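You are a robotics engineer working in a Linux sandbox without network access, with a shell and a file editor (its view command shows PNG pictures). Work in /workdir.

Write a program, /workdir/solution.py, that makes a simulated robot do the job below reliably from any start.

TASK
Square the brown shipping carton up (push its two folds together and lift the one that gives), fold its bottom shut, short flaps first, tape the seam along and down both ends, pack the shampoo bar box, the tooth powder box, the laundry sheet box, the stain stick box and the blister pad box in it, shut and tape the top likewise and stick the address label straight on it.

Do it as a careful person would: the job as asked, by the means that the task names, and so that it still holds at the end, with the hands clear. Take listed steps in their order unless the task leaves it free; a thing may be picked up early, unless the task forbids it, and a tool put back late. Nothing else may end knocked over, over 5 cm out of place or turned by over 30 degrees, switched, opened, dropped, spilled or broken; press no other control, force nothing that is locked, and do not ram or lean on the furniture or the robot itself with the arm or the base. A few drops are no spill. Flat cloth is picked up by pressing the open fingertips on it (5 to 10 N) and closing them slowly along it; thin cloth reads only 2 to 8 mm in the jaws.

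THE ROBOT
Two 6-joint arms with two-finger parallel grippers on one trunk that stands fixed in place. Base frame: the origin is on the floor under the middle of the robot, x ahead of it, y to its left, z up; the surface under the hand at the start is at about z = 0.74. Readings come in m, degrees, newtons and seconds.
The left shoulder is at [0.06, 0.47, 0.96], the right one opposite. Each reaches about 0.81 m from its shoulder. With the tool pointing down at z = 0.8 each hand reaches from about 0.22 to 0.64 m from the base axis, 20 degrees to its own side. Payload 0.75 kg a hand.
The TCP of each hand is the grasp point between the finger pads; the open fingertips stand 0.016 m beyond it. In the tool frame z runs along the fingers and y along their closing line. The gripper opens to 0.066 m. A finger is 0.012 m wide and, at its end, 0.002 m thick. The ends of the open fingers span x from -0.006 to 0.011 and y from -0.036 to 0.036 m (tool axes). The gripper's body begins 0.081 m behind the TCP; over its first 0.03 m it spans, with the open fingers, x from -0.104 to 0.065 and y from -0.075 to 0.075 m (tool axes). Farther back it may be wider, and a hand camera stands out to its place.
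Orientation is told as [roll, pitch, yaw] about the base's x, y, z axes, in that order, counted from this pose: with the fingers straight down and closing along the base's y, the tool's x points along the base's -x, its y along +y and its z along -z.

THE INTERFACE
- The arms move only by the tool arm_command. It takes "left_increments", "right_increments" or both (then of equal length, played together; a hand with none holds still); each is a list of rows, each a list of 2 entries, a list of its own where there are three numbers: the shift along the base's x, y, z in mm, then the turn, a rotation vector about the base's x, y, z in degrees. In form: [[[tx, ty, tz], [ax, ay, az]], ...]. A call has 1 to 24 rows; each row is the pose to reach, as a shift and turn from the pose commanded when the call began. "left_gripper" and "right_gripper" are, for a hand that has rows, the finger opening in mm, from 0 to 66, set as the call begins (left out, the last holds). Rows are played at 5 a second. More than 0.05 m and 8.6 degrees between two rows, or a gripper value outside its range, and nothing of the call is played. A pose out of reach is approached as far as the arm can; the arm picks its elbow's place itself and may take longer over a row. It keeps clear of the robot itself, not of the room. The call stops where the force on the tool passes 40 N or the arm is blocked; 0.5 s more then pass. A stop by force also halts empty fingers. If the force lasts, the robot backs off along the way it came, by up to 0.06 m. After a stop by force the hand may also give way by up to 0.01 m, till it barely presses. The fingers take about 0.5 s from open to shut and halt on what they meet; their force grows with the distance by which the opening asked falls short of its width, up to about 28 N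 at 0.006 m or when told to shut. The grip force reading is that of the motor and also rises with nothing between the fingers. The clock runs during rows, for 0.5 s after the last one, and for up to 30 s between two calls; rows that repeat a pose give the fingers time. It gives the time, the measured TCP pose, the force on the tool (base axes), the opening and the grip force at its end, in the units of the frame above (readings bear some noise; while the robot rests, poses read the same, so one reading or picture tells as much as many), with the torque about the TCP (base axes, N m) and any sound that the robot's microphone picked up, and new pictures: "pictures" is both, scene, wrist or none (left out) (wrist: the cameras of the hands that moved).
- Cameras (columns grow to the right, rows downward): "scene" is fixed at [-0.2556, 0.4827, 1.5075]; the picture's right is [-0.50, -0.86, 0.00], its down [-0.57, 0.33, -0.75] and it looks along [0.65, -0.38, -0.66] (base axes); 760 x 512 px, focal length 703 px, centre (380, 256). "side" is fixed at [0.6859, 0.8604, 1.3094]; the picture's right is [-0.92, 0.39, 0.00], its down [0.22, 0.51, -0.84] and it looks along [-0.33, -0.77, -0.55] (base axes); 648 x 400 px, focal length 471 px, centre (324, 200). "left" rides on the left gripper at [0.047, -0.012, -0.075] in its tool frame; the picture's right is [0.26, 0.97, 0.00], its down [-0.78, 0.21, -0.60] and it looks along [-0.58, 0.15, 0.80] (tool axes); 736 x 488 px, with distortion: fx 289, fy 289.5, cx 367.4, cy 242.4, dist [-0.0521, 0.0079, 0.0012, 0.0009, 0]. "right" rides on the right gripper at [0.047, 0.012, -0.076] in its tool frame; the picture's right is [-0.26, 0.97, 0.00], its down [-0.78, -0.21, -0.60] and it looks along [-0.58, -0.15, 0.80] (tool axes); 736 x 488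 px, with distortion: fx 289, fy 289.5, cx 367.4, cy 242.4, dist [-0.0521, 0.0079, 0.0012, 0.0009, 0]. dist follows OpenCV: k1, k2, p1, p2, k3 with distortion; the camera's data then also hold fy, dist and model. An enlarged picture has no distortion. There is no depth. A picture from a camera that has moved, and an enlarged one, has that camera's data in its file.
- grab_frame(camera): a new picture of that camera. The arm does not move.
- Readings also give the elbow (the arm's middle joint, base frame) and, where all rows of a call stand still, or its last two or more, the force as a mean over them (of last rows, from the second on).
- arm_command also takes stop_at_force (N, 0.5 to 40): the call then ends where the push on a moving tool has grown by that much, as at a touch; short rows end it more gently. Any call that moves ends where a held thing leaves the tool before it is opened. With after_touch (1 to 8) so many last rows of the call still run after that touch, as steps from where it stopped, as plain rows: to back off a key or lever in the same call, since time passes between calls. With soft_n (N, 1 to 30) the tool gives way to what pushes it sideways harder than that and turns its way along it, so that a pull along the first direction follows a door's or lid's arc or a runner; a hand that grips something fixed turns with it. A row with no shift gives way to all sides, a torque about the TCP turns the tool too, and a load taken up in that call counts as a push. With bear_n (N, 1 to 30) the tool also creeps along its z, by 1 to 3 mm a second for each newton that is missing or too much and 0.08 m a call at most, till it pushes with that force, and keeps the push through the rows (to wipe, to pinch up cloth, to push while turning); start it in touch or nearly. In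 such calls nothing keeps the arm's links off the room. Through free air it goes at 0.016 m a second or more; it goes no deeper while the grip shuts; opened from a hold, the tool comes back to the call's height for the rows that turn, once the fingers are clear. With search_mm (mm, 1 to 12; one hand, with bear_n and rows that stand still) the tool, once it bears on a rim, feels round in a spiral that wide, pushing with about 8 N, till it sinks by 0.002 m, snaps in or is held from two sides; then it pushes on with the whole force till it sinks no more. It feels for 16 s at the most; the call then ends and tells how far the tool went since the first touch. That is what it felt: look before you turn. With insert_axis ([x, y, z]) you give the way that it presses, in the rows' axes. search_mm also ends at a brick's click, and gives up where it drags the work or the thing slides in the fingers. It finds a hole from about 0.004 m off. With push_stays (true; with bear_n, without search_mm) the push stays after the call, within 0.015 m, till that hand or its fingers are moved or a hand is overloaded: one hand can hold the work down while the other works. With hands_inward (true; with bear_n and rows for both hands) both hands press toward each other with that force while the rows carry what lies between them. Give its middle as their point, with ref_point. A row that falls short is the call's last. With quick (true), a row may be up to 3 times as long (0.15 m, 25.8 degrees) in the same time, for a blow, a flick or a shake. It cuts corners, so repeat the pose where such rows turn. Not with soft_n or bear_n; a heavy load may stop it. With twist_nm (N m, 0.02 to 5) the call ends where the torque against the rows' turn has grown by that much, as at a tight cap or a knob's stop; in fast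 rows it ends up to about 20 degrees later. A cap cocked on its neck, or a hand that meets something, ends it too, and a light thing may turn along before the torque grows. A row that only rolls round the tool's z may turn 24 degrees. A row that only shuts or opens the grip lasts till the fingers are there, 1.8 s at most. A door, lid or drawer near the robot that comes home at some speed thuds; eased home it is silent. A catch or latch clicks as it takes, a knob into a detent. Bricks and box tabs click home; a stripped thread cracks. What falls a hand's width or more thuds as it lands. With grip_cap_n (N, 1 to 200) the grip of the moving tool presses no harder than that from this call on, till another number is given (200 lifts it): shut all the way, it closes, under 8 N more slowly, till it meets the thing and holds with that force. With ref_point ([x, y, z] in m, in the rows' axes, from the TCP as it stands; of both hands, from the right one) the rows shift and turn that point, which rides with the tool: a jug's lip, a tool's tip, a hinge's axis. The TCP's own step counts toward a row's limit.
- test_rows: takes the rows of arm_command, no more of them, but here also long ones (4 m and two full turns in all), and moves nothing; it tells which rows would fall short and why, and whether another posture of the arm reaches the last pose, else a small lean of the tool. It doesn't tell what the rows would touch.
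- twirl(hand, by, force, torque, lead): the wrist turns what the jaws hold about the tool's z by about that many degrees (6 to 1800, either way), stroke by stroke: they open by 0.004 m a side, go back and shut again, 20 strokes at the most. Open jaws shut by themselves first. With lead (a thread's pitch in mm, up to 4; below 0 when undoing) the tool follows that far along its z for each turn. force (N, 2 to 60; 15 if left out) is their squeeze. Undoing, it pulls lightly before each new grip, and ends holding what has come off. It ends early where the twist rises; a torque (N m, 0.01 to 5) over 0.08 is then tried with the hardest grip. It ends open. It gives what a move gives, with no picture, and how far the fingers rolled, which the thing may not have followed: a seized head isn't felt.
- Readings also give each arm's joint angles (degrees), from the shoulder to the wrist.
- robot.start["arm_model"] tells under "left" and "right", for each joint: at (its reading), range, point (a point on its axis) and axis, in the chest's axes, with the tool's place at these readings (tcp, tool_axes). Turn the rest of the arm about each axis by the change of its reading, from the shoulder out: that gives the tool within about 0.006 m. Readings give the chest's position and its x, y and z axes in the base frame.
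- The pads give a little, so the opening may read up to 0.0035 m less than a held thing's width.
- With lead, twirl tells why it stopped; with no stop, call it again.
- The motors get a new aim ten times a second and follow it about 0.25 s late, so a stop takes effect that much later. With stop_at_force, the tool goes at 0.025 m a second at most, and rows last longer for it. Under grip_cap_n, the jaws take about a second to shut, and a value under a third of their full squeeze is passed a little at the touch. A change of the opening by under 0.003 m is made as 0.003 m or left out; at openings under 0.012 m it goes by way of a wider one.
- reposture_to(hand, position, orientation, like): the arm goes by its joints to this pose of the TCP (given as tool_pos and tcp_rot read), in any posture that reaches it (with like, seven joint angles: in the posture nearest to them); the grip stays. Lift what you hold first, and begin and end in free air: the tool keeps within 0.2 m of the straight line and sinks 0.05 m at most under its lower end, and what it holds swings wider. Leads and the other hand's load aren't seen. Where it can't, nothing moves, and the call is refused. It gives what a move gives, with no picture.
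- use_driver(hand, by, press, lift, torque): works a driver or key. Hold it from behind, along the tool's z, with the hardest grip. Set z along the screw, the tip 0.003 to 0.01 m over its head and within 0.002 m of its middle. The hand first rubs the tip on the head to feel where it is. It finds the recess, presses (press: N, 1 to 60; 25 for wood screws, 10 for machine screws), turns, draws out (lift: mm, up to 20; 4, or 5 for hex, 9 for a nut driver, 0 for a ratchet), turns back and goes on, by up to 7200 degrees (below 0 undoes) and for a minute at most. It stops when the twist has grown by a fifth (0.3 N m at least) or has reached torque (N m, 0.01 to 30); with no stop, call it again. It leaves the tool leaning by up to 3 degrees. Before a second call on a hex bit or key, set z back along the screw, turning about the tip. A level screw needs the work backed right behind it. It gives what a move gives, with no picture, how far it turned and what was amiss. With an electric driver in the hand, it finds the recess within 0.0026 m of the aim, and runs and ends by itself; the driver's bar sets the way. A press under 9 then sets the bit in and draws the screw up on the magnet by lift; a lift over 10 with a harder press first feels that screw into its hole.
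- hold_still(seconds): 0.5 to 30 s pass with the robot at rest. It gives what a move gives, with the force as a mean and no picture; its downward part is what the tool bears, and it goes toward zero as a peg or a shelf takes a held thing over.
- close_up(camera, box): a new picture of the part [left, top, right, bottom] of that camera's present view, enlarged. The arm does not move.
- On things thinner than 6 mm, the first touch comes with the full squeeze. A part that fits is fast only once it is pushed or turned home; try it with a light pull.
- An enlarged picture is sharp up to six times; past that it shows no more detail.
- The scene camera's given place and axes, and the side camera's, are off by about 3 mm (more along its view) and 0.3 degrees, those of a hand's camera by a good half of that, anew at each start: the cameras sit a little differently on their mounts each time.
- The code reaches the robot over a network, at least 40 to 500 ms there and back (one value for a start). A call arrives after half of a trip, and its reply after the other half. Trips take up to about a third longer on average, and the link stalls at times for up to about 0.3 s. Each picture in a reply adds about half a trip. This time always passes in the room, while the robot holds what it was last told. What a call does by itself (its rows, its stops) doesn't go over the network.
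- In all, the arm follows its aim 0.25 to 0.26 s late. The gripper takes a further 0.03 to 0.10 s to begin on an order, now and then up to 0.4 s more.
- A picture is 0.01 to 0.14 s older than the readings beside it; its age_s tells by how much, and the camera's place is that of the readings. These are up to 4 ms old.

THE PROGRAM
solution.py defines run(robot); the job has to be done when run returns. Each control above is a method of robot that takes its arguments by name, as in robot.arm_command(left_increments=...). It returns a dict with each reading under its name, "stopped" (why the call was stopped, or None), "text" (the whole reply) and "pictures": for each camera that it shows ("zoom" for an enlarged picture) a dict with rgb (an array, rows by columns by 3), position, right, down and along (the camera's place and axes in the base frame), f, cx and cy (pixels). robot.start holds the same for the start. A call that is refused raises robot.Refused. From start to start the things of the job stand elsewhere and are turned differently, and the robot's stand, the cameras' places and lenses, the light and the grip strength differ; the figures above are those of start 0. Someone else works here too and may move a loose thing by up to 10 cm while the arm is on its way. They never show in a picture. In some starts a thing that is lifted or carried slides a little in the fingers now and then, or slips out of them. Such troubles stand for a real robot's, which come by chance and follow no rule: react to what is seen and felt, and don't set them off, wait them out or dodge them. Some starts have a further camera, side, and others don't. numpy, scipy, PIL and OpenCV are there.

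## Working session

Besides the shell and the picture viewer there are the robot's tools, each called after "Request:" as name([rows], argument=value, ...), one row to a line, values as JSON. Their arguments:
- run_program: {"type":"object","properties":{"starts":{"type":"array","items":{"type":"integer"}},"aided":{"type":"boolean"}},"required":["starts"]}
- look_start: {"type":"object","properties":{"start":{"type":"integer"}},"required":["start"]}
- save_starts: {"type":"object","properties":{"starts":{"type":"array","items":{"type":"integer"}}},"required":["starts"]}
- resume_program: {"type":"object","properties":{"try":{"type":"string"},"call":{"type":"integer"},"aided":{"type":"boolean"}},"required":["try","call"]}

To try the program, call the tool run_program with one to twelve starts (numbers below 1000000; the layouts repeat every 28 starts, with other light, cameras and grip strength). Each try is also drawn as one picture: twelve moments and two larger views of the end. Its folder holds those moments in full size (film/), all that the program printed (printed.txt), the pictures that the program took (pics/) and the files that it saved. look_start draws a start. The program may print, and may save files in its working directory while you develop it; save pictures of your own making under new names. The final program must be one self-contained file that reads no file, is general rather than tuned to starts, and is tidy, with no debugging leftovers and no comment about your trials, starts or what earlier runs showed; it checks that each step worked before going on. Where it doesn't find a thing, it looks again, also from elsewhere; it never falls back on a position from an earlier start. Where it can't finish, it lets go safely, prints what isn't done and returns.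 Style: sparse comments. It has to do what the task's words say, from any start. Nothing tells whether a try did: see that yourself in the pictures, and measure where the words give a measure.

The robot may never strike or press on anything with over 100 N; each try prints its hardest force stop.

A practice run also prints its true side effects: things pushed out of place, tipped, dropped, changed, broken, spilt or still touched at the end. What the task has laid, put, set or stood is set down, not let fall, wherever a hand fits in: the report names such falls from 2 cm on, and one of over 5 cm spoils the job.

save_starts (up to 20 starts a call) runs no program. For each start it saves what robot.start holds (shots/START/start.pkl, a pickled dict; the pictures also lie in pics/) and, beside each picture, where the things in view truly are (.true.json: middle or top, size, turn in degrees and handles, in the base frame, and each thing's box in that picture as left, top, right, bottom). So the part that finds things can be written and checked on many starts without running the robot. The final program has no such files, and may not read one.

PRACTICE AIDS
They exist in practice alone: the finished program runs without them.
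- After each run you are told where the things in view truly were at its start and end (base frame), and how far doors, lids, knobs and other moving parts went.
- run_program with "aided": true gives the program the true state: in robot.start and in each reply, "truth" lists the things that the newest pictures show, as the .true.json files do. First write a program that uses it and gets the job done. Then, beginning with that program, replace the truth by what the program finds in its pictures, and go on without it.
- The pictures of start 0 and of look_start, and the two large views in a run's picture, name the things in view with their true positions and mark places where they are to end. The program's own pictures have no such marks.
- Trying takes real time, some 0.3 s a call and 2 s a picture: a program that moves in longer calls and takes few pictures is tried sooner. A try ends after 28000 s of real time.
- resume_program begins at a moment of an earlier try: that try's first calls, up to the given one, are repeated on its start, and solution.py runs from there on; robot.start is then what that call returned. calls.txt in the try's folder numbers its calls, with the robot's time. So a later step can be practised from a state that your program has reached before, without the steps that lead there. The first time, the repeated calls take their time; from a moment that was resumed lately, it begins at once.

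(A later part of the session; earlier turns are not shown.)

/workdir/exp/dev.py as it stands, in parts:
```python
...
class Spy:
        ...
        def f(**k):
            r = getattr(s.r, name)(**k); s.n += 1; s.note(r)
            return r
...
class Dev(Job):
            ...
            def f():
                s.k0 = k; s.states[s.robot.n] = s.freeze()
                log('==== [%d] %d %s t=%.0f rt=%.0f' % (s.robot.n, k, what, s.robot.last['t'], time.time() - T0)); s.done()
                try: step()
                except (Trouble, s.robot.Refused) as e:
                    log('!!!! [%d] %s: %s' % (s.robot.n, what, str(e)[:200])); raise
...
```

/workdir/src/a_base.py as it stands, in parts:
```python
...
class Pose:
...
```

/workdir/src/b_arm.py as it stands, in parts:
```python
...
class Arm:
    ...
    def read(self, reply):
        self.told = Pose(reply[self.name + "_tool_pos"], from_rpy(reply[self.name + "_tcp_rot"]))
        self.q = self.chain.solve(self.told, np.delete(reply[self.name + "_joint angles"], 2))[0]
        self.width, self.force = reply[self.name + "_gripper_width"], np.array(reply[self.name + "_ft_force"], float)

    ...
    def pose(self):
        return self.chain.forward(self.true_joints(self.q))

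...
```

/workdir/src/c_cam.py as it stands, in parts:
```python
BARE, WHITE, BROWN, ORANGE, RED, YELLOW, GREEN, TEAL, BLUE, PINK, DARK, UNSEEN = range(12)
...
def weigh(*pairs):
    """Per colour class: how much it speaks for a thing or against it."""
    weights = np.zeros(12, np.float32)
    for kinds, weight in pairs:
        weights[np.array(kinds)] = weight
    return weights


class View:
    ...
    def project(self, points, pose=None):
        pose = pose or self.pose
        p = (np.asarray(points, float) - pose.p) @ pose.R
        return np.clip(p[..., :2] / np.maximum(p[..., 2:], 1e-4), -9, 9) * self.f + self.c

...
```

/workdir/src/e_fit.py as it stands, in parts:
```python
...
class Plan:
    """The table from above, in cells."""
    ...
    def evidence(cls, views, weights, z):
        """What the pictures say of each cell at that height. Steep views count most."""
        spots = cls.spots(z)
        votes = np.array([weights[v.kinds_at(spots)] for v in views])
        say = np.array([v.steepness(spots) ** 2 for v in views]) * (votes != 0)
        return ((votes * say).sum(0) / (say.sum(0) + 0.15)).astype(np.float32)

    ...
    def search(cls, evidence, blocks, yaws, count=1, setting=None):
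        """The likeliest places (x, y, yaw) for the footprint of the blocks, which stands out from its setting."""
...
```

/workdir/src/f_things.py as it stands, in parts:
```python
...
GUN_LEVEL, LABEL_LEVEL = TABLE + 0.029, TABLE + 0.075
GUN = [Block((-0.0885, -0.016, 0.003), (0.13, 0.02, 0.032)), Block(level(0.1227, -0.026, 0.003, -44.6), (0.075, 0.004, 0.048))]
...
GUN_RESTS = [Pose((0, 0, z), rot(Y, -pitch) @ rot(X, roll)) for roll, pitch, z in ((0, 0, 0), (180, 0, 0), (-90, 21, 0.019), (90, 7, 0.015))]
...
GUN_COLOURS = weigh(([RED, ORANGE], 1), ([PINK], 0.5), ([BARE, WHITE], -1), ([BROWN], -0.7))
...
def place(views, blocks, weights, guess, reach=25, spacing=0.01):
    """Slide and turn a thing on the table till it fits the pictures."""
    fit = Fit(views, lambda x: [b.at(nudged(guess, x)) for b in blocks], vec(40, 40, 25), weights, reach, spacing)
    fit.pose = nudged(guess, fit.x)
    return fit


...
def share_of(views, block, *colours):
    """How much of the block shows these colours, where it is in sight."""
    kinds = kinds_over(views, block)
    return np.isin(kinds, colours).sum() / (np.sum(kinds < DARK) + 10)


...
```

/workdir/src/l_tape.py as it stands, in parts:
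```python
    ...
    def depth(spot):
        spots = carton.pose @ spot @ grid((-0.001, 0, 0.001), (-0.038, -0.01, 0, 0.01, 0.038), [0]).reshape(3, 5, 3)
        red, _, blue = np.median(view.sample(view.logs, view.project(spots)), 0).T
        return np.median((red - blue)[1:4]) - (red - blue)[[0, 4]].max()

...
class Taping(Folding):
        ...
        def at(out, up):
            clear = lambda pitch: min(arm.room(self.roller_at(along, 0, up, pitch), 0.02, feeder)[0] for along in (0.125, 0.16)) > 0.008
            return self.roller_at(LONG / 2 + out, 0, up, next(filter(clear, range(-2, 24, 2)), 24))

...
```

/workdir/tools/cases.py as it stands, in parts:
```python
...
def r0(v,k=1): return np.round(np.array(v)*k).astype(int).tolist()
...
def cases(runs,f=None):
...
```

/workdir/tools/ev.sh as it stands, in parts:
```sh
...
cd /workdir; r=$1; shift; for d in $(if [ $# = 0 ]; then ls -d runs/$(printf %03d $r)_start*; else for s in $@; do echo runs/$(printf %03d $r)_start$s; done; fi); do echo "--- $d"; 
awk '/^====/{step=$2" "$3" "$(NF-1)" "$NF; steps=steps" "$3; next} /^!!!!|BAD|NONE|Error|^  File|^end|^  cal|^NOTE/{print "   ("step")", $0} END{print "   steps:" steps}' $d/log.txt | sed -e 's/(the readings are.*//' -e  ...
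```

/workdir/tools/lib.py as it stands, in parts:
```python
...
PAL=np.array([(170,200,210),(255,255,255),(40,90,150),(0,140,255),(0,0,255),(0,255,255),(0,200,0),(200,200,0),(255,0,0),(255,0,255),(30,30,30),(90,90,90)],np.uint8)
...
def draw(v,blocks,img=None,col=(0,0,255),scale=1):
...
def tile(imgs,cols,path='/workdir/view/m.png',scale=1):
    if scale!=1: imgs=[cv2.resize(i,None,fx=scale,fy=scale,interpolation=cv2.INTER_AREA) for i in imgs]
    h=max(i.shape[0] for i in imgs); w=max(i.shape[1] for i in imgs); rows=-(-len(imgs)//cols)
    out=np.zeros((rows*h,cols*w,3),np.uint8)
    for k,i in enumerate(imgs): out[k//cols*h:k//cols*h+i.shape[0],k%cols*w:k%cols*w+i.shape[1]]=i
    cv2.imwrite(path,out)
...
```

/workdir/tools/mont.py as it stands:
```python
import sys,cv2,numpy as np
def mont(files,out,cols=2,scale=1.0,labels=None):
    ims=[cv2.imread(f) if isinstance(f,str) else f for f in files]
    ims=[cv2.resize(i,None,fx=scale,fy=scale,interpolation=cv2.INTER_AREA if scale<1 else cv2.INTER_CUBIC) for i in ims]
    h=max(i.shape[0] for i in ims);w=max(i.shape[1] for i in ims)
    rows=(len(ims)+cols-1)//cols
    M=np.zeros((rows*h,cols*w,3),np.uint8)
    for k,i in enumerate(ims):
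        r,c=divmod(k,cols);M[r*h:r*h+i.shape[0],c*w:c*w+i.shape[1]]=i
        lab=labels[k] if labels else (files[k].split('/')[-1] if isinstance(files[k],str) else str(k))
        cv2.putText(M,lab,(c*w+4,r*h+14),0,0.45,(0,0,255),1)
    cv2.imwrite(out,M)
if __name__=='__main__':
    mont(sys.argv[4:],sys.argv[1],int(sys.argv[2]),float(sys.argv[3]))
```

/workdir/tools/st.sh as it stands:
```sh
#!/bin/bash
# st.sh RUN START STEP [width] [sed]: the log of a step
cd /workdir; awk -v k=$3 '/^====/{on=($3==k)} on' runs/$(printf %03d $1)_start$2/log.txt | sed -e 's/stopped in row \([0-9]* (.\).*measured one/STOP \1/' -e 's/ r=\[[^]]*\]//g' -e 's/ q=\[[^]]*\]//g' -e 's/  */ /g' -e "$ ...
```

View /workdir/view/m.png

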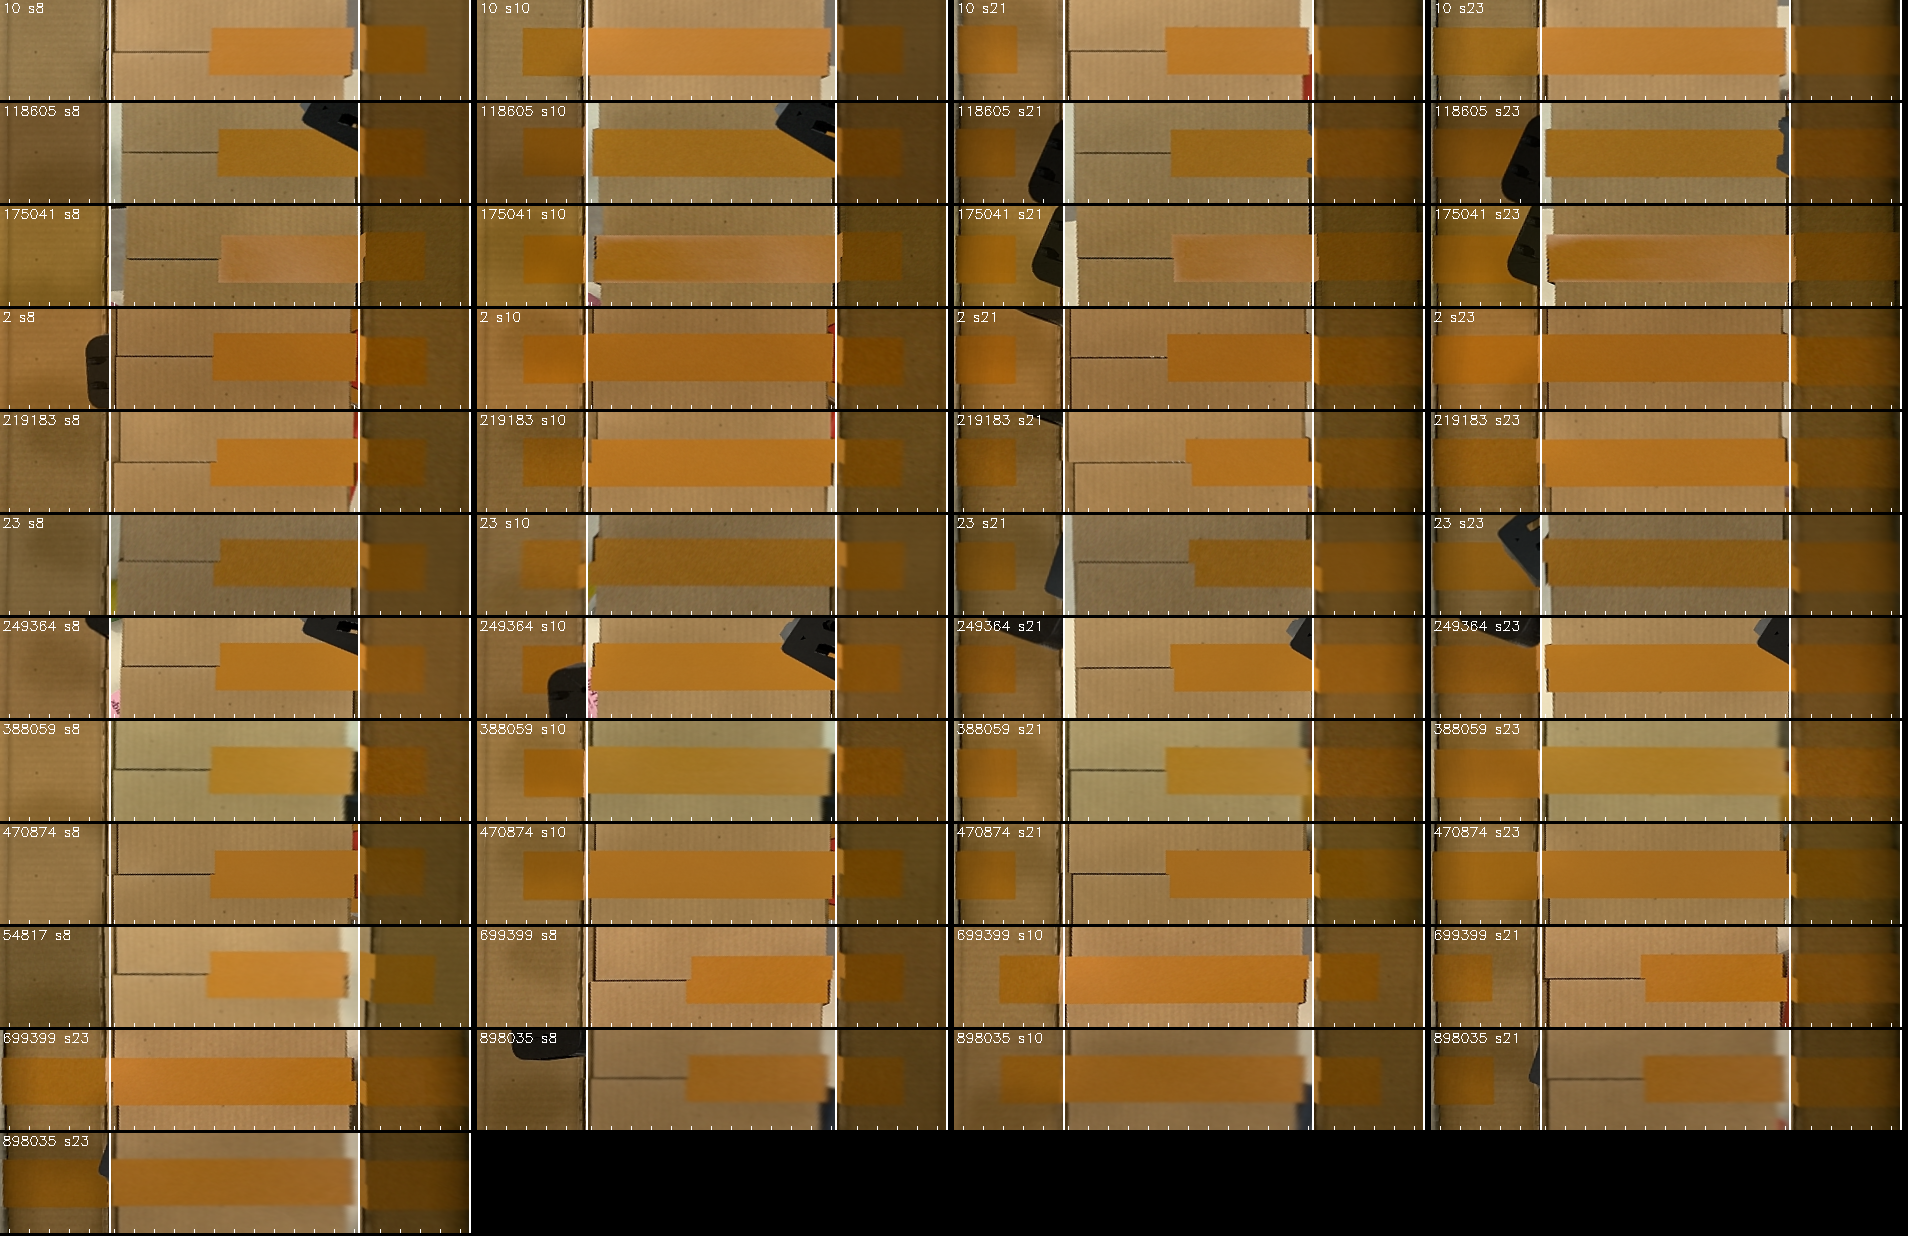

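```bash
cd /workdir; tools/st.sh 69 54817 8 170 's/# .*held=/held=/; s/# .*||/||/; s/# .*//' | awk 'NR>=28' | head -64 | grep -v '^\[[0-9]*\] see_gun' | sed -e 's/(the readings are.*//'
```

```text
[156] tape_wall:11 | r [412 -339 919] d=[-0.0 -0.0 -0.2] F=[-4 -6 -1] w=21.7 held=[-23 16 87]/21/-0 roller=[135 -9 -42] || heard: rip
[157] tape_wall:11 | r [412 -339 908] d=[-0.4 0.1 -0.4] F=[-8 -5 1] w=21.7 held=[-22 16 87]/20/0 roller=[134 -12 -52]
[158] tape_wall:11 | r [412 -339 897] d=[-0.1 0.4 -0.1] F=[-6 -6 0] w=21.7 held=[-23 16 87]/21/1 roller=[133 -10 -63]
[159] tape_wall:13 | r [413 -367 897] d=[-0.0 -1.6 -0.7] F=[-7 3 -1] w=21.7 held=[-21 15 87]/21/-0 roller=[163 -11 -65]
[160] tape_wall:14 | r [412 -349 1124] d=[-0.1 -1.2 -0.5] F=[1 0 -8] w=21.7 held=[-23 18 85]/21/1 roller=[193 -9 49] || heard: snap
 wall rips 3
[161] leave_seam:1 | l [405 110 948] d=[2.6 -0.2 2.8] F=[4 -2 -3] w=50.2 held=[-23 18 86]/21/0 roller=[194 -9 48]
[162] leave_seam:2 | l [405 111 1026] d=[2.2 0.5 1.6] F=[1 0 -6] w=50.2 held=[-23 17 86]/21/-0 roller=[195 -9 47]
[163] put_gun:2 STOP 11 (r | r [521 -194 1031] d=[-0.0 -0.0 -0.0] F=[5 3 4] w=0.0 || heard: thud
!!!! [163] tape the bottom's first half: the arms were stopped: STOP 11 (r
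==== [163] 8 recover t=257 rt=825
[166] back_off:2 | l [404 111 1030] d=[-0.5 0.1 1.7] F=[-2 1 -3] w=50.2 | r [521 -194 1031] d=[0.5 0.4 -0.0] F=[4 2 3] w=0.0 
[167] open_free_hands:3 | l [405 111 1030] d=[-0.3 0.1 2.1] F=[-1 0 -4] w=50.2 | r [520 -194 1024] d=[-0.5 -0.1 -6.7] F=[2 1 2] w=49.6 
[168] back_off:13 | l [405 112 1099] d=[-0.4 1.8 -1.4] F=[1 -1 -5] w=50.2 | r [518 -195 1092] d=[-2.4 -0.7 -8.5] F=[-11 -9 -9] w=49.6 
[169] see_carton:2 | l [336 308 1085] d=[0.9 1.8 -1.7] F=[6 0 0] w=66.0 | r [334 -253 1081] d=[-1.9 1.0 -6.5] F=[8 2 2] w=65.6 
 see find_carton [353, 132, 874]/-84 err [1.6, -2.8, 2.8]/0.4 corner 95(92) flaps [92, 90, 90, 92]([90, 90, 90, 90]) 1.0s
 see find_gun [496, -21, 767]/77 NONE 2.0s
 see find_gun [496, -21, 767]/77 NONE 2.1s
 see find_gun [496, -21, 767]/77 NONE 2.0s
!!!! [185] recover: the tape gun is not to be seen where it should be
==== [185] 8 recover t=280 rt=897
[188] back_off:2 | l [335 307 1087] d=[0.1 1.2 -0.3] F=[6 0 0] w=66.0 | r [372 -138 1091] d=[0.6 -1.7 1.9] F=[1 1 -3] w=65.6 
[189] open_free_hands:3 | l [335 307 1086] d=[-0.4 0.9 -0.6] F=[5 0 1] w=50.0 | r [372 -138 1091] d=[0.6 -1.7 2.3] F=[4 4 0] w=49.6 
[190] back_off:13 | l [336 307 1099] d=[0.4 1.5 -0.7] F=[1 1 -4] w=50.0 | r [372 -138 1098] d=[0.2 -2.1 -1.6] F=[-6 -8 -6] w=49.6 
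[191] see_carton:2 | l [295 410 1085] d=[0.7 0.8 -1.9] F=[5 2 1] w=66.0 | r [296 -151 1087] d=[1.0 -0.4 -0.1] F=[7 4 2] w=65.6 
 see find_carton [353, 132, 874]/-84 err [0.8, 0.5, 2.8]/-0.3 corner 92(92) flaps [97, 91, 91, 93]([90, 90, 90, 90]) 0.9s
 see find_gun [496, -21, 767]/77 err [-0.3, -1.5, 2.0]/0.4 2.0s
 see find_gun [496, -21, 767]/77 err [-0.3, -3.8, 2.0]/-0.6 2.4s
[204] take_gun:7 | r [459 -96 863] d=[-0.3 -0.1 -0.8] F=[1 1 4] w=59.6 
[205] take_gun:8 | r [460 -96 828] d=[0.4 -0.1 -0.8] F=[2 2 3] w=59.6 
[206] take_gun:9 | r [460 -96 829] d=[0.6 -0.3 -0.5] F=[9 7 -3] w=59.6 
 share take_gun 0.65
[208] take_gun:12 | r [460 -96 785] d=[0.6 -0.5 0.7] F=[2 2 3] w=59.6 
[209] take_gun:13 | r [460 -96 784] d=[0.7 -0.1 -0.3] F=[0 0 4] w=22.0 
[210] take_gun:21 | r [450 -135 966] d=[-0.4 -3.3 -5.0] F=[-9 -7 -6] w=21.7 held=[28 15 84]/-27/1 roller=[122 86 -138]
[211] take_gun:23 | r [444 -163 1048] d=[0.1 -2.0 -3.7] F=[2 1 -10] w=21.7 held=[27 14 83]/-26/0 roller=[152 74 -59]
[213] take_gun:25 | r [445 -162 1055] d=[1.4 -0.8 2.9] F=[-4 -2 -8] w=21.7 held=[24 18 84]/-25/-1 roller=[325 89 -104]
[214] put_gun:2 | r [525 -222 1047] d=[1.3 -1.3 -2.4] F=[-11 -6 -9] w=21.7 held=[28 17 83]/-26/-0 roller=[405 114 -111]
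[215] see_grip:3 | r [526 -222 1047] d=[1.7 -1.2 -2.4] F=[-10 -6 -8] w=21.7 held=[28 17 83]/-25/-0 roller=[405 114 -111]
 see held [31, 20, 80]/-30/0 true [28, 17, 83]/-25/-0 roller err [-15, 4, 3] 0.1s
[217] put_gun:5 | r [543 -194 984] d=[2.2 -1.1 -0.4] F=[-1 0 -1] w=21.7 held=[27 16 82]/-25/-0 roller=[380 137 -173]
[218] put_gun:6 | r [541 -193 981] d=[-0.2 0.1 -3.5] F=[15 10 -2] w=21.7 held=[27 17 82]/-25/0 roller=[377 133 -177]
[219] put_gun:8 | r [542 -188 980] d=[0.7 5.1 11.4] F=[6 5 15] w=21.9 held=[31 14 83]/-27/-2 roller=[378 134 -178]
[220] put_gun:9 STOP 17 (r | r [366 -213 895] d=[-0.0 -0.0 -0.0] F=[1 1 1] w=0.0 held=[-117 -41 181]/74/-44 roller=[519 217 -160]
!!!! [220] recover: the arms were stopped: STOP 17 (r
==== [220] 8 recover t=341 rt=1061
[223] back_off:2 | l [293 409 1085] d=[-0.5 -0.1 -0.7] F=[5 3 1] w=66.0 | r [366 -212 895] d=[0.3 0.4 0.1] F=[-3 -2 2] w=0.0 held=[-116 -43 181]/74/-44 roller=[520 217 -1
[224] open_free_hands:3 | l [293 409 1084] d=[-0.6 -0.1 -0.8] F=[2 0 0] w=50.0 | r [366 -212 894] d=[0.3 0.2 -1.1] F=[1 1 2] w=49.7 
[225] back_off:13 | l [294 409 1099] d=[-0.1 -0.3 -1.0] F=[1 -1 -5] w=50.0 | r [354 -216 1030] d=[-1.4 -1.7 -3.4] F=[1 0 -5] w=49.7 
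[226] see_carton:2 | l [294 412 1086] d=[0.4 0.1 -1.1] F=[0 -1 2] w=66.0 | r [293 -148 1084] d=[-1.1 -0.4 -2.8] F=[5 4 2] w=65.7 
 see find_carton [341, 131, 874]/-89 err [1.2, 2.7, 3.1]/-0.1 corner 90(92) flaps [100, 92, 94, 93]([90, 90, 90, 90]) 1.2s
 see find_gun [542, -236, 767]/-17 NONE 2.2s
 see find_gun [542, -236, 767]/-17 NONE 2.1s
 see find_gun [542, -236, 767]/-17 NONE 1.9s
!!!! [242] recover: the tape gun is not to be seen where it should be
==== [242] 8 recover t=367 rt=1131
```

```bash
cd /workdir; ls runs/069_start54817/film/; ls runs/069_start54817/pics | tail -42 | grep png | tr '\n' ' '
```

```text
00_0s.png
01_17s.png
02_41s.png
03_63s.png
04_88s.png
05_114s.png
06_152s.png
07_192s.png
08_239s.png
09_283s.png
10_341s.png
11_400s.png
271_zoom.png 272_zoom.png 273_right.png 275_zoom.png 276_zoom.png 277_right.png 278_scene.png 279_side.png 284_zoom.png 285_zoom.png 286_left.png 287_right.png 289_zoom.png 290_zoom.png 291_right.png 293_zoom.png 294_zoom.png 295_right.png 298_zoom.png 299_zoom.png 300_right.png 
```

```bash
cd /workdir; cat src/f_things2.py; sed -n '/^class Fit/,$p' src/e_fit.py; cat tools/cases.py | head -50; python tools/mont.py view/m.png 3 0.6 runs/069_start54817/pics/{298_zoom,299_zoom,300_right}.png
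```

```text
class Carton:
    """The opened carton. Its x runs along the long walls, its z toward the upper flaps. Flap angles count inward."""

    def __init__(self, pose, corner=90.0, upper=OPEN, lower=OPEN):
        self.pose, self.corner, self.upper, self.lower, self.yaw = pose, corner, vec(*upper), vec(*lower), pose.yaw

    @property
    def standing(self):
        return self.pose.R[2, 2] > 0.9

    def but(self, **changes):
        return Carton(**{"pose": self.pose, "corner": self.corner, "upper": self.upper, "lower": self.lower, **changes})

    def opened(self, corner):
        """The carton at another angle, with the front wall where it is."""
        (sin, cos), (was_sin, was_cos) = sincos(corner), sincos(self.corner)
        return self.but(pose=self.pose @ Pose(SHORT / 2 * vec(cos - was_cos, sin - was_sin, 0)), corner=corner)

    def hinge(self, k, end=1):
        """A flap's crease: x along it, y out of the carton, z along the unfolded flap."""
        sin, cos = sincos(self.corner)
        side = 1 if k in (RIGHT, BACK) else -1
        if k in (FRONT, BACK):
            p, out = side * SHORT / 2 * vec(cos, sin, 0) + end * HALF_LONG * Z, side * Y
        else:
            p, out = side * LONG / 2 * X + end * HALF_SHORT * Z, side * vec(sin, -cos, 0)
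        return self.pose @ Pose(p, np.column_stack([end * out[1] * X - end * out[0] * Y, out, end * Z]))

    def flap(self, k, angle):
        return self.hinge(k) @ Pose((0, 0, 0), rot(X, angle))

    def blocks(self):
        plates = []
        for k, (length, half) in enumerate(((LONG, HALF_LONG), (SHORT, HALF_SHORT)) * 2):
            plates.append(Block((0, CARD / 2, -half), (length + CARD, CARD, 2 * half)).at(self.hinge(k)))
            for end, angle in ((1, self.upper[k]), (-1, self.lower[k])):
                plates.append(Block((0, 0, FLAP / 2), (length - 0.005, CARD, FLAP)).at(self.hinge(k, end) @ Pose((0, CARD / 2, 0), rot(X, angle))))
        return plates

    def hull(self):
        corners = self.pose.inv() @ np.vstack([b.corners() for b in self.blocks()])
        return Block((corners.min(0) + corners.max(0)) / 2, np.ptp(corners, axis=0)).at(self.pose)

    def resting(self):
        return self.but(pose=self.pose.moved((TABLE - min(b.corners()[:, 2].min() for b in self.blocks())) * Z))


def find_carton(views, guess, skew=3.0, flaps=4.0, others=()):
    """Fit the carton's place, its corner and its upper flaps, which may be off by about `skew` and `flaps` degrees."""
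    def fitted(start):
        make = lambda x: start.but(pose=nudged(start.pose, x), corner=start.corner + x[3], upper=start.upper + x[4:]).resting()
        fit = Fit(views, lambda x: make(x).blocks(), np.r_[30, 30, 15, skew, np.zeros(4) + flaps], CARDBOARD, 25, 0.015)
        fit.carton = make(fit.x)
        return fit

    def tries():
        yield from map(fitted, (guess, *others))
        if guess.standing:
            yield from (fitted(guess.but(upper=upper)) for upper in STAGES if np.abs(guess.upper - upper).max() > 15)
        elif skew > 10:
            yield from (fitted(guess.opened(corner)) for corner in (5, 20, 45, 70))
        blocks = guess.resting().blocks()
        points = Outline(blocks, CARDBOARD, 0.04).points(blocks) - guess.pose.p
        shifts = grid(*[np.arange(-0.135, 0.14, 0.015)] * 2, [0])
        turns = np.arange(-50, 51, 10)
        scores = [sum(CARDBOARD[v.kinds_at(shifts[:, None] + guess.pose.p + points @ rot(Z, turn).T)].sum(1) for v in views) for turn in turns]
        k, n = np.unravel_index(np.argmax(scores), np.shape(scores))
        yield fitted(guess.but(pose=guess.pose.moved(shifts[n]).turned(Z, turns[k])))

    fit = best_of(tries(), 0.6, 60)
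    return fit and fit.carton
class Fit:
    """A shape, given as blocks by its parameters, fitted to its silhouettes. Each picture may be a little off and its colours may bleed."""

    def __init__(self, views, shape, spread, weights, reach=25, spacing=0.012):
        outline, m = Outline(shape(np.zeros(len(spread))), weights, spacing), len(spread)
        spread = np.r_[spread, np.ravel([(v.slack, v.slack, 0.7) for v in views])]
        x = np.zeros(len(spread))
        for far in [reach] + [r for r in (40, 25, 15, 9, 5, 4) if r <= reach]:
            blocks = shape(x[:m])
            seen = [outline.find(v, blocks, off, far) for v, off in zip(views, x[m:].reshape(-1, 3))]
            points = outline.points(blocks)
            slopes = np.array([(outline.points(shape(x[:m] + 0.1 * d)) - points) / 0.1 for d in np.eye(m)])

            def residuals(y, x=x):
                moved = points + np.tensordot(y[:m] - x[:m], slopes, 1)
                return np.concatenate([(((v.project(moved[k]) - px) * n).sum(1) + off[2]) / zoom + n @ off[:2]
                                       for v, (k, px, n, zoom), off in zip(views, seen, y[m:].reshape(-1, 3))])

            worth = np.concatenate([np.minimum(zoom, 1) * 15 / (len(k) + 30) for k, px, n, zoom in seen])
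            x, doubt = refine(residuals, x, spread, max(far / 3, 1.5), 1, worth)
        self.x, self.doubt, self.offs = x[:m], doubt[:m], x[m:].reshape(-1, 3)
        self.share, self.support = outline.agreement(views, shape(self.x), self.offs)


class Plan:
    """The table from above, in cells."""

    CELL = 0.004
    XS, YS = np.arange(0.12, 0.92, CELL), np.arange(-0.8, 0.8, CELL)

    @classmethod
    def spots(cls, z):
        return grid(cls.XS, cls.YS, [z]).reshape(len(cls.XS), -1, 3)

    @classmethod
    def evidence(cls, views, weights, z):
        """What the pictures say of each cell at that height. Steep views count most."""
        spots = cls.spots(z)
        votes = np.array([weights[v.kinds_at(spots)] for v in views])
        say = np.array([v.steepness(spots) ** 2 for v in views]) * (votes != 0)
        return ((votes * say).sum(0) / (say.sum(0) + 0.15)).astype(np.float32)

    @classmethod
    def search(cls, evidence, blocks, yaws, count=1, setting=None):
        """The likeliest places (x, y, yaw) for the footprint of the blocks, which stands out from its setting."""
        half = int((max(np.linalg.norm(b.corners()[:, :2], axis=1).max() for b in blocks + [setting or blocks[0]]) + 0.012) / cls.CELL) + 1
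        span, scores = cls.CELL * np.arange(-half, half + 1), []
        for yaw in yaws:
            cells = grid(span, span, [0]) @ rot(Z, yaw)
            gap = lambda b: b.distance(cells + b.pose.p[2] * Z).reshape(len(span), -1)
            off = np.min([gap(b) for b in blocks], 0)
            inside, around = off <= 0, (off > 0) & (gap(setting) < 0 if setting else off < 0.012)
            kernel = inside / inside.sum() - (1 if setting else 0.5) * around / around.sum()
            scores.append(cv2.filter2D(evidence, -1, kernel.astype(np.float32), borderType=cv2.BORDER_CONSTANT))
        best, turn, places = np.max(scores, 0), np.argmax(scores, 0), []
        for _ in range(count):
            i, j = np.unravel_index(best.argmax(), best.shape)
            places.append((cls.XS[i], cls.YS[j], yaws[turn[i, j]]))
            best[max(i - 10, 0):i + 11, max(j - 10, 0):j + 11] = -9
        return places

    @classmethod
    def read(cls, chart, points):
        i, j = (np.clip(np.rint((points[..., k] - axis[0]) / cls.CELL).astype(int), 0, len(axis) - 1) for k, axis in enumerate((cls.XS, cls.YS)))
        return chart[i, j]
"""Replays finder calls of runs: cases(RUNS) yields dicts with views, a, k, want."""
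exec(open('/workdir/tools/lib.py').read())
def r0(v,k=1): return np.round(np.array(v)*k).astype(int).tolist()
def back(v):
    if isinstance(v,tuple) and v and v[0] in('Pose','Block','Carton'):
        o=object.__new__(globals()[v[0]]); vars(o).update({k:back(x) for k,x in v[1].items()}); return o
    if isinstance(v,dict): return {k:back(x) for k,x in v.items()}
    return [back(x) for x in v] if isinstance(v,list) else v
def cases(runs,f=None):
    for r in runs:
        for d in sorted(glob.glob('/workdir/runs/%03d_start%s'%((r,'*') if isinstance(r,int) else r))):
            if not os.path.exists(d+'/cases.pkl'): continue
            calls=[int(l.split()[0]) for l in open(d+'/calls.txt') if 'grab' in l or 'close' in l]
            pics=[p for p in sorted(glob.glob(d+'/pics/*.png'),key=lambda p:int(os.path.basename(p).split('_')[0])) if '/000_' not in p]
            where=dict(zip(calls[::-1],pics[::-1])); cache={}
            for i,c in enumerate(pickle.load(open(d+'/cases.pkl','rb'))):
                if f and c['f']!=f: continue
                def views(c=c,where=where,cache=cache):
                    out=[]
                    for m in c['views']:
                        key=m['n'],tuple(np.round(m['table'])),m['slack']
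                        if key not in cache:
                            if len(cache)>20: cache.clear()
                            v=load(where[m['n']]); vars(v).update({k:back(x) if k in('pose','mount') else x for k,x in m.items()}); v.path=where[m['n']]; cache[key]=v
                        out.append(cache[key])
                    return out
                want=back(c['want'])
                if want is not None and c['f'] not in('find_held_gun','calibrate'):
                    if isinstance(want,Pose): want=want.moved(c['err'])
                    else: want.pose=want.pose.moved(c['err'])
                yield dict(c,views=views,a=back(c['a']),k=back(c['k']),want=want,tag='%s#%d s%d'%(d.split('/')[-1].replace('_start','/'),i,c['step']))
P=lambda o:getattr(o,'pose',o)
def judge(c,got):
    w=c['want']
    if w is None: return 'notruth' if not got else 'notruth found %s'%r0(P(got).p,1000),0
    if not got: return 'NONE',99
    d,t=P(got).p-P(w).p,wrap(P(got).yaw-P(w).yaw,180 if c['f']=='find_box' else 360)
    return '%s/%.0f'%(r0(d,1000),t),max(1000*norm(d),1.5*abs(t))
def show(c,got,blocks,cols=3,scale=0.6,kinds=False,crop=None,path='/workdir/view/m.png'):
    imgs=[]
    for v in c['views']():
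        for img in [v.rgb[...,::-1].copy()]+([PAL[v.kinds]] if kinds else []):
            if c['want'] is not None: draw(v,blocks(c['want']),img,(0,255,0))
            if got: draw(v,blocks(got),img,(255,0,255))
            if crop:
                p=P(c['want'] or got).p; px=v.project(p); h=int(crop*v.f[0]/max(v.depth(p),0.05))+5
                if v.depth(p)<0 or (px<0).any() or (px>v.size).any(): continue
                img=cv2.resize(cv2.getRectSubPix(img,(2*h,2*h),tuple(map(float,px))),(300,300),interpolation=cv2.INTER_CUBIC)
            imgs.append(img)
    tile(imgs,cols,path,1 if crop else scale)
```

View /workdir/view/m.png

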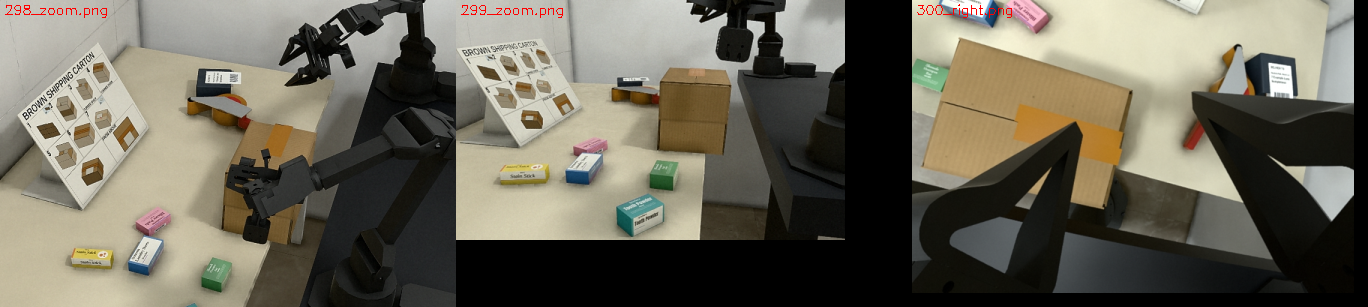

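```bash
cd /workdir; sed -n '1,200p' src/f_things.py
```

```text
LONG, SHORT, CARD = 0.24, 0.17, 0.0035
HALF_LONG, HALF_SHORT, FLAP, HALF = 0.051, 0.047, 0.086, 0.1366
TOP = HALF_LONG + CARD
FRONT, RIGHT, BACK, LEFT = range(4)
STAGES = OPEN, SHORT_IN, LONG_IN, SPRUNG, SHUT = (0, 0, 0, 0), (0, 56, 0, 56), (30, 80, 30, 80), (52, 87, 52, 87), (90, 90, 90, 90)
FLAT = Block((0, 0, 0.0062), (LONG + SHORT + 0.002, 2 * HALF - 0.002, 0.0085))
BOXES = {"shampoo bar": (GREEN, (0.07, 0.05, 0.034)), "tooth powder": (TEAL, (0.07, 0.045, 0.036)), "laundry sheet": (BLUE, (0.1, 0.052, 0.03)),
         "stain stick": (YELLOW, (0.095, 0.034, 0.032)), "blister pad": (PINK, (0.08, 0.048, 0.026))}
GUN_LEVEL, LABEL_LEVEL = TABLE + 0.029, TABLE + 0.075
GUN = [Block((-0.0885, -0.016, 0.003), (0.13, 0.02, 0.032)), Block(level(0.1227, -0.026, 0.003, -44.6), (0.075, 0.004, 0.048))]
GUN += [Block(level(0.0356, 0.012, 0.003, a), (0.101, 0.02, 0.046)) for a in np.arange(0, 180, 22.5)]
GUN_HULL = [Block((-0.0885, -0.016, 0), (0.13, 0.024, 0.044)), Block((0.0356, 0, 0), (0.1, 0.12, 0.058)), Block((0.12, -0.028, 0), (0.07, 0.07, 0.058))]
# On its side as it belongs, on the other side, on its back, and upright.
GUN_RESTS = [Pose((0, 0, z), rot(Y, -pitch) @ rot(X, roll)) for roll, pitch, z in ((0, 0, 0), (180, 0, 0), (-90, 21, 0.019), (90, 7, 0.015))]
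LABEL = Block((0, 0, 0), (0.114, 0.076, 0.0004))
FEEDER = Block((0.026, 0, -0.038), (0.118, 0.12, 0.075))
CARDBOARD = weigh(([BROWN], 1), ([ORANGE], 0.8), ([BARE, WHITE], -1), ([GREEN, TEAL, BLUE, PINK], -0.7))
GUN_COLOURS = weigh(([RED, ORANGE], 1), ([PINK], 0.5), ([BARE, WHITE], -1), ([BROWN], -0.7))


def nudged(pose, x):
    return Pose(pose.p + vec(x[0], x[1], 0) / 1000, rot(Z, x[2]) @ pose.R)


def place(views, blocks, weights, guess, reach=25, spacing=0.01):
    """Slide and turn a thing on the table till it fits the pictures."""
    fit = Fit(views, lambda x: [b.at(nudged(guess, x)) for b in blocks], vec(40, 40, 25), weights, reach, spacing)
    fit.pose = nudged(guess, fit.x)
    return fit


def best_of(fits, share=0.5, support=12):
    """The first of the fits that is plainly right, else the best one that will do."""
    best = None
    for fit in fits:
        if fit.share > share and fit.support >= support and fit.doubt[:2].max() < 9 and (not best or fit.share > best.share):
            best = fit
            if fit.share > 0.85:
                break
    return best


def kinds_over(views, block):
    return np.array([v.kinds_at(block.pose @ (grid(*[np.linspace(-0.48, 0.48, 6)] * 3) * block.size)) for v in views])


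def share_of(views, block, *colours):
    """How much of the block shows these colours, where it is in sight."""
    kinds = kinds_over(views, block)
    return np.isin(kinds, colours).sum() / (np.sum(kinds < DARK) + 10)


def find_flat(views):
    """The flat carton's middle, its x toward the fold that gives. That is the end farther from the slots of the upper face."""
    places = Plan.search(Plan.evidence(views, CARDBOARD, TABLE + 0.01), [FLAT], np.arange(-150, 30, 5))
    fit = best_of(place(views, [FLAT], CARDBOARD, level(x, y, TABLE, yaw), 40, 0.015) for x, y, yaw in places)
    if fit:
        def slots(pose):
            dips = []
            for v in views:
                spots = pose @ grid(-0.035 + np.linspace(-0.012, 0.012, 25), np.r_[-0.12:-0.06:8j, 0.06:0.12:8j], [0.012]).reshape(25, -1, 3)
                light, card = v.sample(v.logs[..., 0], v.project(spots)), (v.kinds_at(spots) == BROWN)[[0, 1, -2, -1]].all(0)
                dips += list((np.median(light, 0) - light.min(0))[card])
            return np.median(dips) if len(dips) > 3 else np.nan

        other = fit.pose.turned(Z, 180)
        return other if slots(other) > 1.5 * slots(fit.pose) + 0.05 else fit.pose


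def find_box(views, name, near=None):
    """A box as it lies: a block whose x is the longer side of its footprint."""
    colour, (a, b, c) = BOXES[name]
    weights = weigh(([colour], 1), ([WHITE], 0.7 if colour == BLUE else 0.3), ([BARE], -1), ([BROWN], -0.7))
    if colour == BLUE:
        weights[PINK] = 0.6

    def fitted(size, guess):
        fit = place(views, [Block((0, 0, 0), size)], weights, guess, 15, 0.006)
        fit.block, fit.share = Block(fit.pose, size), fit.share - 0.08 * (size[2] != c)
        fit.share *= share_of(views, fit.block, colour) > 0.08 and np.mean(kinds_over(views, fit.block) < DARK, 1).max() > 0.5
        return fit

    def tries():
        if near:
            yield fitted(near.size, near.pose)
        for size in ((a, b, c), (a, c, b), (b, c, a)):
            z = TABLE + max(c, size[2] / 2)
            own = cv2.GaussianBlur(Plan.evidence(views, weigh((range(DARK), -0.01), ([colour], 1)), z), (0, 0), 5)
            own = cv2.dilate(own, cv2.getStructuringElement(cv2.MORPH_ELLIPSE, (35, 35))) if colour == BLUE else own
            evidence = np.where(own > 0.25 * own.max(), Plan.evidence(views, weights, z), np.float32(-1))
            for x, y, yaw in Plan.search(evidence, [Block((0, 0, 0), size)], np.arange(0, 180, 15), 2 if size[2] == c else 1):
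                yield fitted(size, level(x, y, TABLE + size[2] / 2, yaw))

    fit = best_of(tries())
    return fit and Block(fit.pose.turned(Z, 180 * bool(near and fit.pose.gap(near.pose)[1] > 90)), fit.block.size)


def find_gun(views, near=None, fell=False):
    def fitted(guess):
        fit = place(views, GUN, GUN_COLOURS, guess)
        fit.share *= share_of(views, GUN[0].at(fit.pose), RED) > 0.5
        return fit

    def tries():
        if near:
            yield fitted(near)
        for rest in GUN_RESTS[:None if fell else 1]:
            evidence = Plan.evidence(views, GUN_COLOURS, GUN_LEVEL + 0.015 + rest.p[2])
            for x, y, yaw in Plan.search(evidence, [b.at(rest) for b in GUN], np.arange(-180, 180, 10), 3):
                yield fitted(level(x, y, GUN_LEVEL, yaw) @ rest)

    fit = best_of(tries(), 0.45, 20)
    return fit and fit.pose


def find_label(views, near=None):
    """The label's middle, its x pointing from the free end into the dark blue feeder."""
    feeder = [DARK, BLUE]

    def fitted(guess):
        steep = [v for v in views if v.steepness(guess.p) > 0.4] or views
        fit = place(steep, [LABEL], weigh(([WHITE], 1), (feeder, -1), ([BARE], -0.7)), guess, 15, 0.006)
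        rim = np.vstack([grid(np.linspace(-0.015, 0.07, 8), (-0.05, 0.05), [0]), grid([0.072], np.linspace(-0.04, 0.04, 8), [0])])
        around = np.concatenate([v.kinds_at(fit.pose @ rim) for v in steep])
        fit.share *= np.isin(around, feeder).sum() > 0.7 * np.sum(around != UNSEEN)
        return fit

    def tries():
        if near:
            yield fitted(near)
        evidence = Plan.evidence(views, weigh((range(DARK), 0.2), ([WHITE], 1), (feeder, -1)), LABEL_LEVEL)
        for x, y, yaw in Plan.search(evidence, [LABEL], np.arange(-180, 180, 10), 4, FEEDER):
            yield fitted(level(x, y, LABEL_LEVEL, yaw))

    fit = best_of(tries(), 0.55)
    return fit and fit.pose


def find_table(views, least):
    """A frame on the table's front edge whose x points onto the table, and how far the table runs to the left of it."""
    spots = Plan.spots(TABLE)
    plans = [(v.sample(v.logs, v.project(spots)), v.kinds_at(spots) == BARE) for v in views]

    def rims(axis, way):
        onward = lambda chart, cells: np.roll(chart, -way * cells, axis)
        return sum(np.clip(np.linalg.norm(onward(logs, 1) - onward(logs, -1), axis=2) - 0.06, 0, 0.25)
                   * onward(bare, 2) * onward(bare, 5) * (onward(logs[..., 1], -2) > 3.6) for logs, bare in plans)

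    front, line = rims(0, 1), grid([0], np.arange(-0.55, 0.55, 0.008), [0])
    edge = max((level(x, 0, TABLE, yaw) for x in np.arange(0.14, 0.4, 0.004) for yaw in range(-12, 13)), key=lambda e: Plan.read(front, e @ line).sum())
    ys = np.arange(min(least, 0.75), 0.78, 0.004)
    ends = np.median(Plan.read(cv2.dilate(rims(1, -1), np.ones((1, 5))), edge @ grid(np.arange(0.02, 0.45, 0.008), ys, [0])).reshape(-1, len(ys)), 0)
    return edge, ys[ends.argmax()] if ends.max() > 0.05 else ys[-1]
```

```bash
cd /workdir; cat > /tmp/t1.py <<'E'
exec(open('/workdir/tools/cases.py').read())
cs=[c for c in cases([(69,'54817')],'find_gun')]
for c in cs[2:]:
    views=c['views'](); w=c['want']
    if len(c['a'])<2 or not c['a'][1]: continue
    true=Pose(w.p,w.R)@GUN_RESTS[1]
    true.p[2]=GUN_LEVEL
    fit=place(views,GUN,GUN_COLOURS,true)
    ev=cv2.GaussianBlur(Plan.evidence(views,weigh((range(DARK),-0.01),([RED],1)),GUN_LEVEL),(0,0),4)
    i,j=np.unravel_index(ev.argmax(),ev.shape)
    cand=Plan.search(Plan.evidence(views,GUN_COLOURS,GUN_LEVEL+0.015),[b.at(GUN_RESTS[1]) for b in GUN],np.arange(-180,180,10),3)
    print(c['tag'],'true',r0(w.p,1000),r0(w.yaw),'fit',r0(fit.pose.p,1000),r0(fit.pose.yaw),'share %.2f sup %d doubt %s red %.2f'%(fit.share,fit.support,r0(fit.doubt),share_of(views,GUN[0].at(fit.pose),RED)),'redpeak',r0([Plan.XS[i],Plan.YS[j]],1000),[(r0(x,1000),r0(y,1000),int(a)) for x,y,a in cand])
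E
python /tmp/t1.py
```

```text
Traceback (most recent call last):
  File "/tmp/t1.py", line 1, in <module>
    exec(open('/workdir/tools/cases.py').read())
    ~~~~^^^^^^^^^^^^^^^^^^^^^^^^^^^^^^^^^^^^^^^^
  File "<string>", line 52, in <module>
IndexError: list index out of range
```

```bash
cd /workdir; sed -n '50,70p' tools/cases.py | head -5; sed -i "1s/.*/exec(open('\/workdir\/tools\/cases.py').read().split('if __name__')[0])/" /tmp/t1.py; python /tmp/t1.py
```

```text
    tile(imgs,cols,path,1 if crop else scale)
if __name__=='__main__':
    f=sys.argv[1]; errs=[]; t0=time.time()
    for c in cases([int(r) if r.isdigit() else (int(r.split('/')[0]),r.split('/')[1]) for r in sys.argv[2:]],f):
        got=globals()[f](c['views'](),*c['a'],**c['k']); s,e=judge(c,got)
069/54817#26 s8 true [496, -21, 767] 77 fit [494, -17, 769] 79 share 0.70 sup 64 doubt [1, 2, 1] red 0.78 redpeak [456, -132] [(448, 180, 140), (612, 348, -180), (580, 396, -90)]
069/54817#27 s8 true [496, -21, 767] 77 fit [496, -21, 769] 78 share 0.70 sup 96 doubt [1, 2, 1] red 0.73 redpeak [456, -132] [(576, 388, -70), (612, 340, -180), (540, 344, 30)]
069/54817#28 s8 true [496, -21, 767] 77 fit [497, -24, 769] 76 share 0.59 sup 103 doubt [1, 2, 1] red 0.67 redpeak [460, -112] [(580, 372, -80), (616, 320, -180), (408, 152, 0)]
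069/54817#30 s8 true [496, -21, 767] 77 fit [496, -23, 769] 77 share 0.63 sup 81 doubt [1, 2, 1] red 0.71 redpeak [468, -84] [(508, -16, 70), (540, 44, -50), (484, 44, 90)]
069/54817#31 s8 true [496, -21, 767] 77 fit [496, -25, 769] 76 share 0.50 sup 72 doubt [1, 2, 1] red 0.71 redpeak [464, -96] [(616, 356, -160), (564, 388, -50), (444, -132, -90)]
069/54817#34 s8 true [542, -236, 767] -17 fit [546, -239, 769] -17 share 0.42 sup 68 doubt [2, 2, 1] red 0.77 redpeak [512, -204] [(616, -188, 0), (572, -192, 170), (512, -180, 10)]
069/54817#35 s8 true [542, -236, 767] -17 fit [545, -238, 769] -17 share 0.44 sup 108 doubt [2, 2, 1] red 0.64 redpeak [504, -204] [(608, -196, 10), (652, -240, 120), (652, -168, -80)]
069/54817#36 s8 true [542, -236, 767] -17 fit [544, -234, 769] -17 share 0.51 sup 126 doubt [2, 2, 1] red 0.78 redpeak [512, -204] [(552, -184, 170), (496, -168, 10), (540, -136, -80)]
069/54817#38 s8 true [542, -236, 767] -17 fit [544, -237, 769] -16 share 0.40 sup 80 doubt [2, 3, 1] red 0.77 redpeak [512, -200] [(552, -184, 170), (488, -172, 20), (532, -136, -70)]
069/54817#39 s8 true [542, -236, 767] -17 fit [544, -238, 769] -17 share 0.44 sup 111 doubt [2, 2, 1] red 0.65 redpeak [504, -204] [(608, -196, 10), (652, -240, 120), (652, -164, -80)]
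069/54817#40 s8 true [542, -236, 767] -17 fit [544, -233, 769] -17 share 0.51 sup 120 doubt [2, 2, 0] red 0.80 redpeak [512, -200] [(556, -184, 170), (496, -168, 10), (512, -212, 90)]
```

```bash
cd /workdir; cat > /tmp/t2.py <<'E'
exec(open('/workdir/tools/cases.py').read().split('if __name__')[0])
cs=[c for c in cases([(69,'54817')],'find_gun')]
imgs=[]
for c in cs:
    if c['tag'].split('#')[1].split()[0] not in ('31','36'): continue
    w=c['want']; true=Pose(w.p,w.R)@GUN_RESTS[1]; true.p[2]=GUN_LEVEL
    for v in c['views']():
        if v.name=='side': continue
        for img in (v.rgb[...,::-1].copy(),PAL[v.kinds]):
            if img is not None and len(imgs)%2: draw(v,[b.at(true) for b in GUN],img,(255,0,255))
            px=v.project(true.p); h=int(0.19*v.f[0]/v.depth(true.p))
            imgs.append(cv2.resize(cv2.getRectSubPix(img,(2*h,2*h),tuple(map(float,px))),(330,330),interpolation=cv2.INTER_CUBIC))
tile(imgs,4,'/workdir/view/m.png',1)
E
python /tmp/t2.py; sed -n '/^class Outline/,/^class Fit/p' src/e_fit.py
```

```text
class Outline:
    """Points on the edges of some blocks, and where pictures show the rim of their silhouette."""

    def __init__(self, blocks, weights, spacing):
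        self.weights, rows = weights, []
        for k, block in enumerate(blocks):
            for axis, bit in enumerate((4, 2, 1)):
                n = round(block.size[axis] / spacing)
                rows += [(8 * k + a, 8 * k + a + bit, (i + 0.5) / n) for a in range(8) if not a & bit for i in range(n)]
        self.a, self.b, self.s = map(np.array, zip(*rows))

    def points(self, blocks):
        corners = np.vstack([b.corners() for b in blocks])
        return corners[self.a] + self.s[:, None] * (corners[self.b] - corners[self.a])

    def rim(self, view, blocks, off):
        """Which points lie on the silhouette's rim, their pixels, outward normals and pixels per mm."""
        corners, points = np.vstack([b.corners() for b in blocks]), self.points(blocks)
        both, part = np.vstack([points, corners]), np.r_[self.a, :len(corners)] // 8
        depth, px = view.depth(both), view.project(both)
        mask = np.zeros(view.rgb.shape[:2], np.uint8)
        for k in range(len(blocks)):
            hull = px[(part == k) & (depth > 0.02)]
            if len(hull) > 2:
                cv2.fillConvexPoly(mask, cv2.convexHull((16 * hull).astype(np.int32)), 1, shift=4)
        px, depth = px[:len(points)], depth[:len(points)]
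        t = view.project(points + 0.01 * (corners[self.b] - corners[self.a])) - px
        n = t[:, ::-1] * (1, -1) / (np.linalg.norm(t, axis=1, keepdims=True) + 1e-9)
        side = np.subtract(*(view.sample(mask, px + d * n, 9, cv2.INTER_NEAREST).astype(int) for d in (-1.7, 1.7)))
        k = np.nonzero((np.abs(side) == 1) & (depth > 0.04))[0]
        zoom = view.f[0] / depth[k] / 1000
        n = n[k] * side[k, None]
        return k, px[k] + zoom[:, None] * off[:2] + n * off[2], n, zoom

    def across(self, view, px, n, steps):
        return self.weights[view.sample(view.kinds, px[:, None] + steps[..., None] * n[:, None], UNSEEN, cv2.INTER_NEAREST)]

    def find(self, view, blocks, off, reach):
        """Look across the rim, as far as `reach` mm, for where the thing's colours give way to others."""
        k, px, n, zoom = self.rim(view, blocks, off)
        if not len(k):
            return k, px, n, zoom
        pitch = np.maximum(reach * zoom, 3)[:, None] / 12
        steps = np.arange(-19.5, 20) * pitch
        total = np.cumsum(self.across(view, px, n, steps), 1)
        inner, outer = (total[:, 6:-6] - total[:, :-12]) / 6, (total[:, 12:] - total[:, 6:-6]) / 6
        places = steps[:, 6:-6] + pitch / 2
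        best, rows = ((inner - outer) * (1 - 0.4 * (places / pitch / 14) ** 2)).argmax(1), np.arange(len(k))
        good = (inner[rows, best] > 0.45) & (outer[rows, best] < -0.45)
        return k[good], (px + places[rows, best, None] * n)[good], n[good], zoom[good]

    def agreement(self, views, blocks, offs):
        """The share of the rim in sight that the pictures bear out, and how many points do."""
        good = bad = 0
        for view, off in zip(views, offs):
            k, px, n, zoom = self.rim(view, blocks, off)
            if len(k):
                inner, outer = self.across(view, px, n, np.maximum(4 * zoom, 2.5)[:, None] * (-1, 1)).T
                good, bad = good + np.sum((inner > 0) & (outer < 0)), bad + np.sum((inner < 0) | (outer > 0.9))
        return good / (good + bad + 3), good


class Fit:
```

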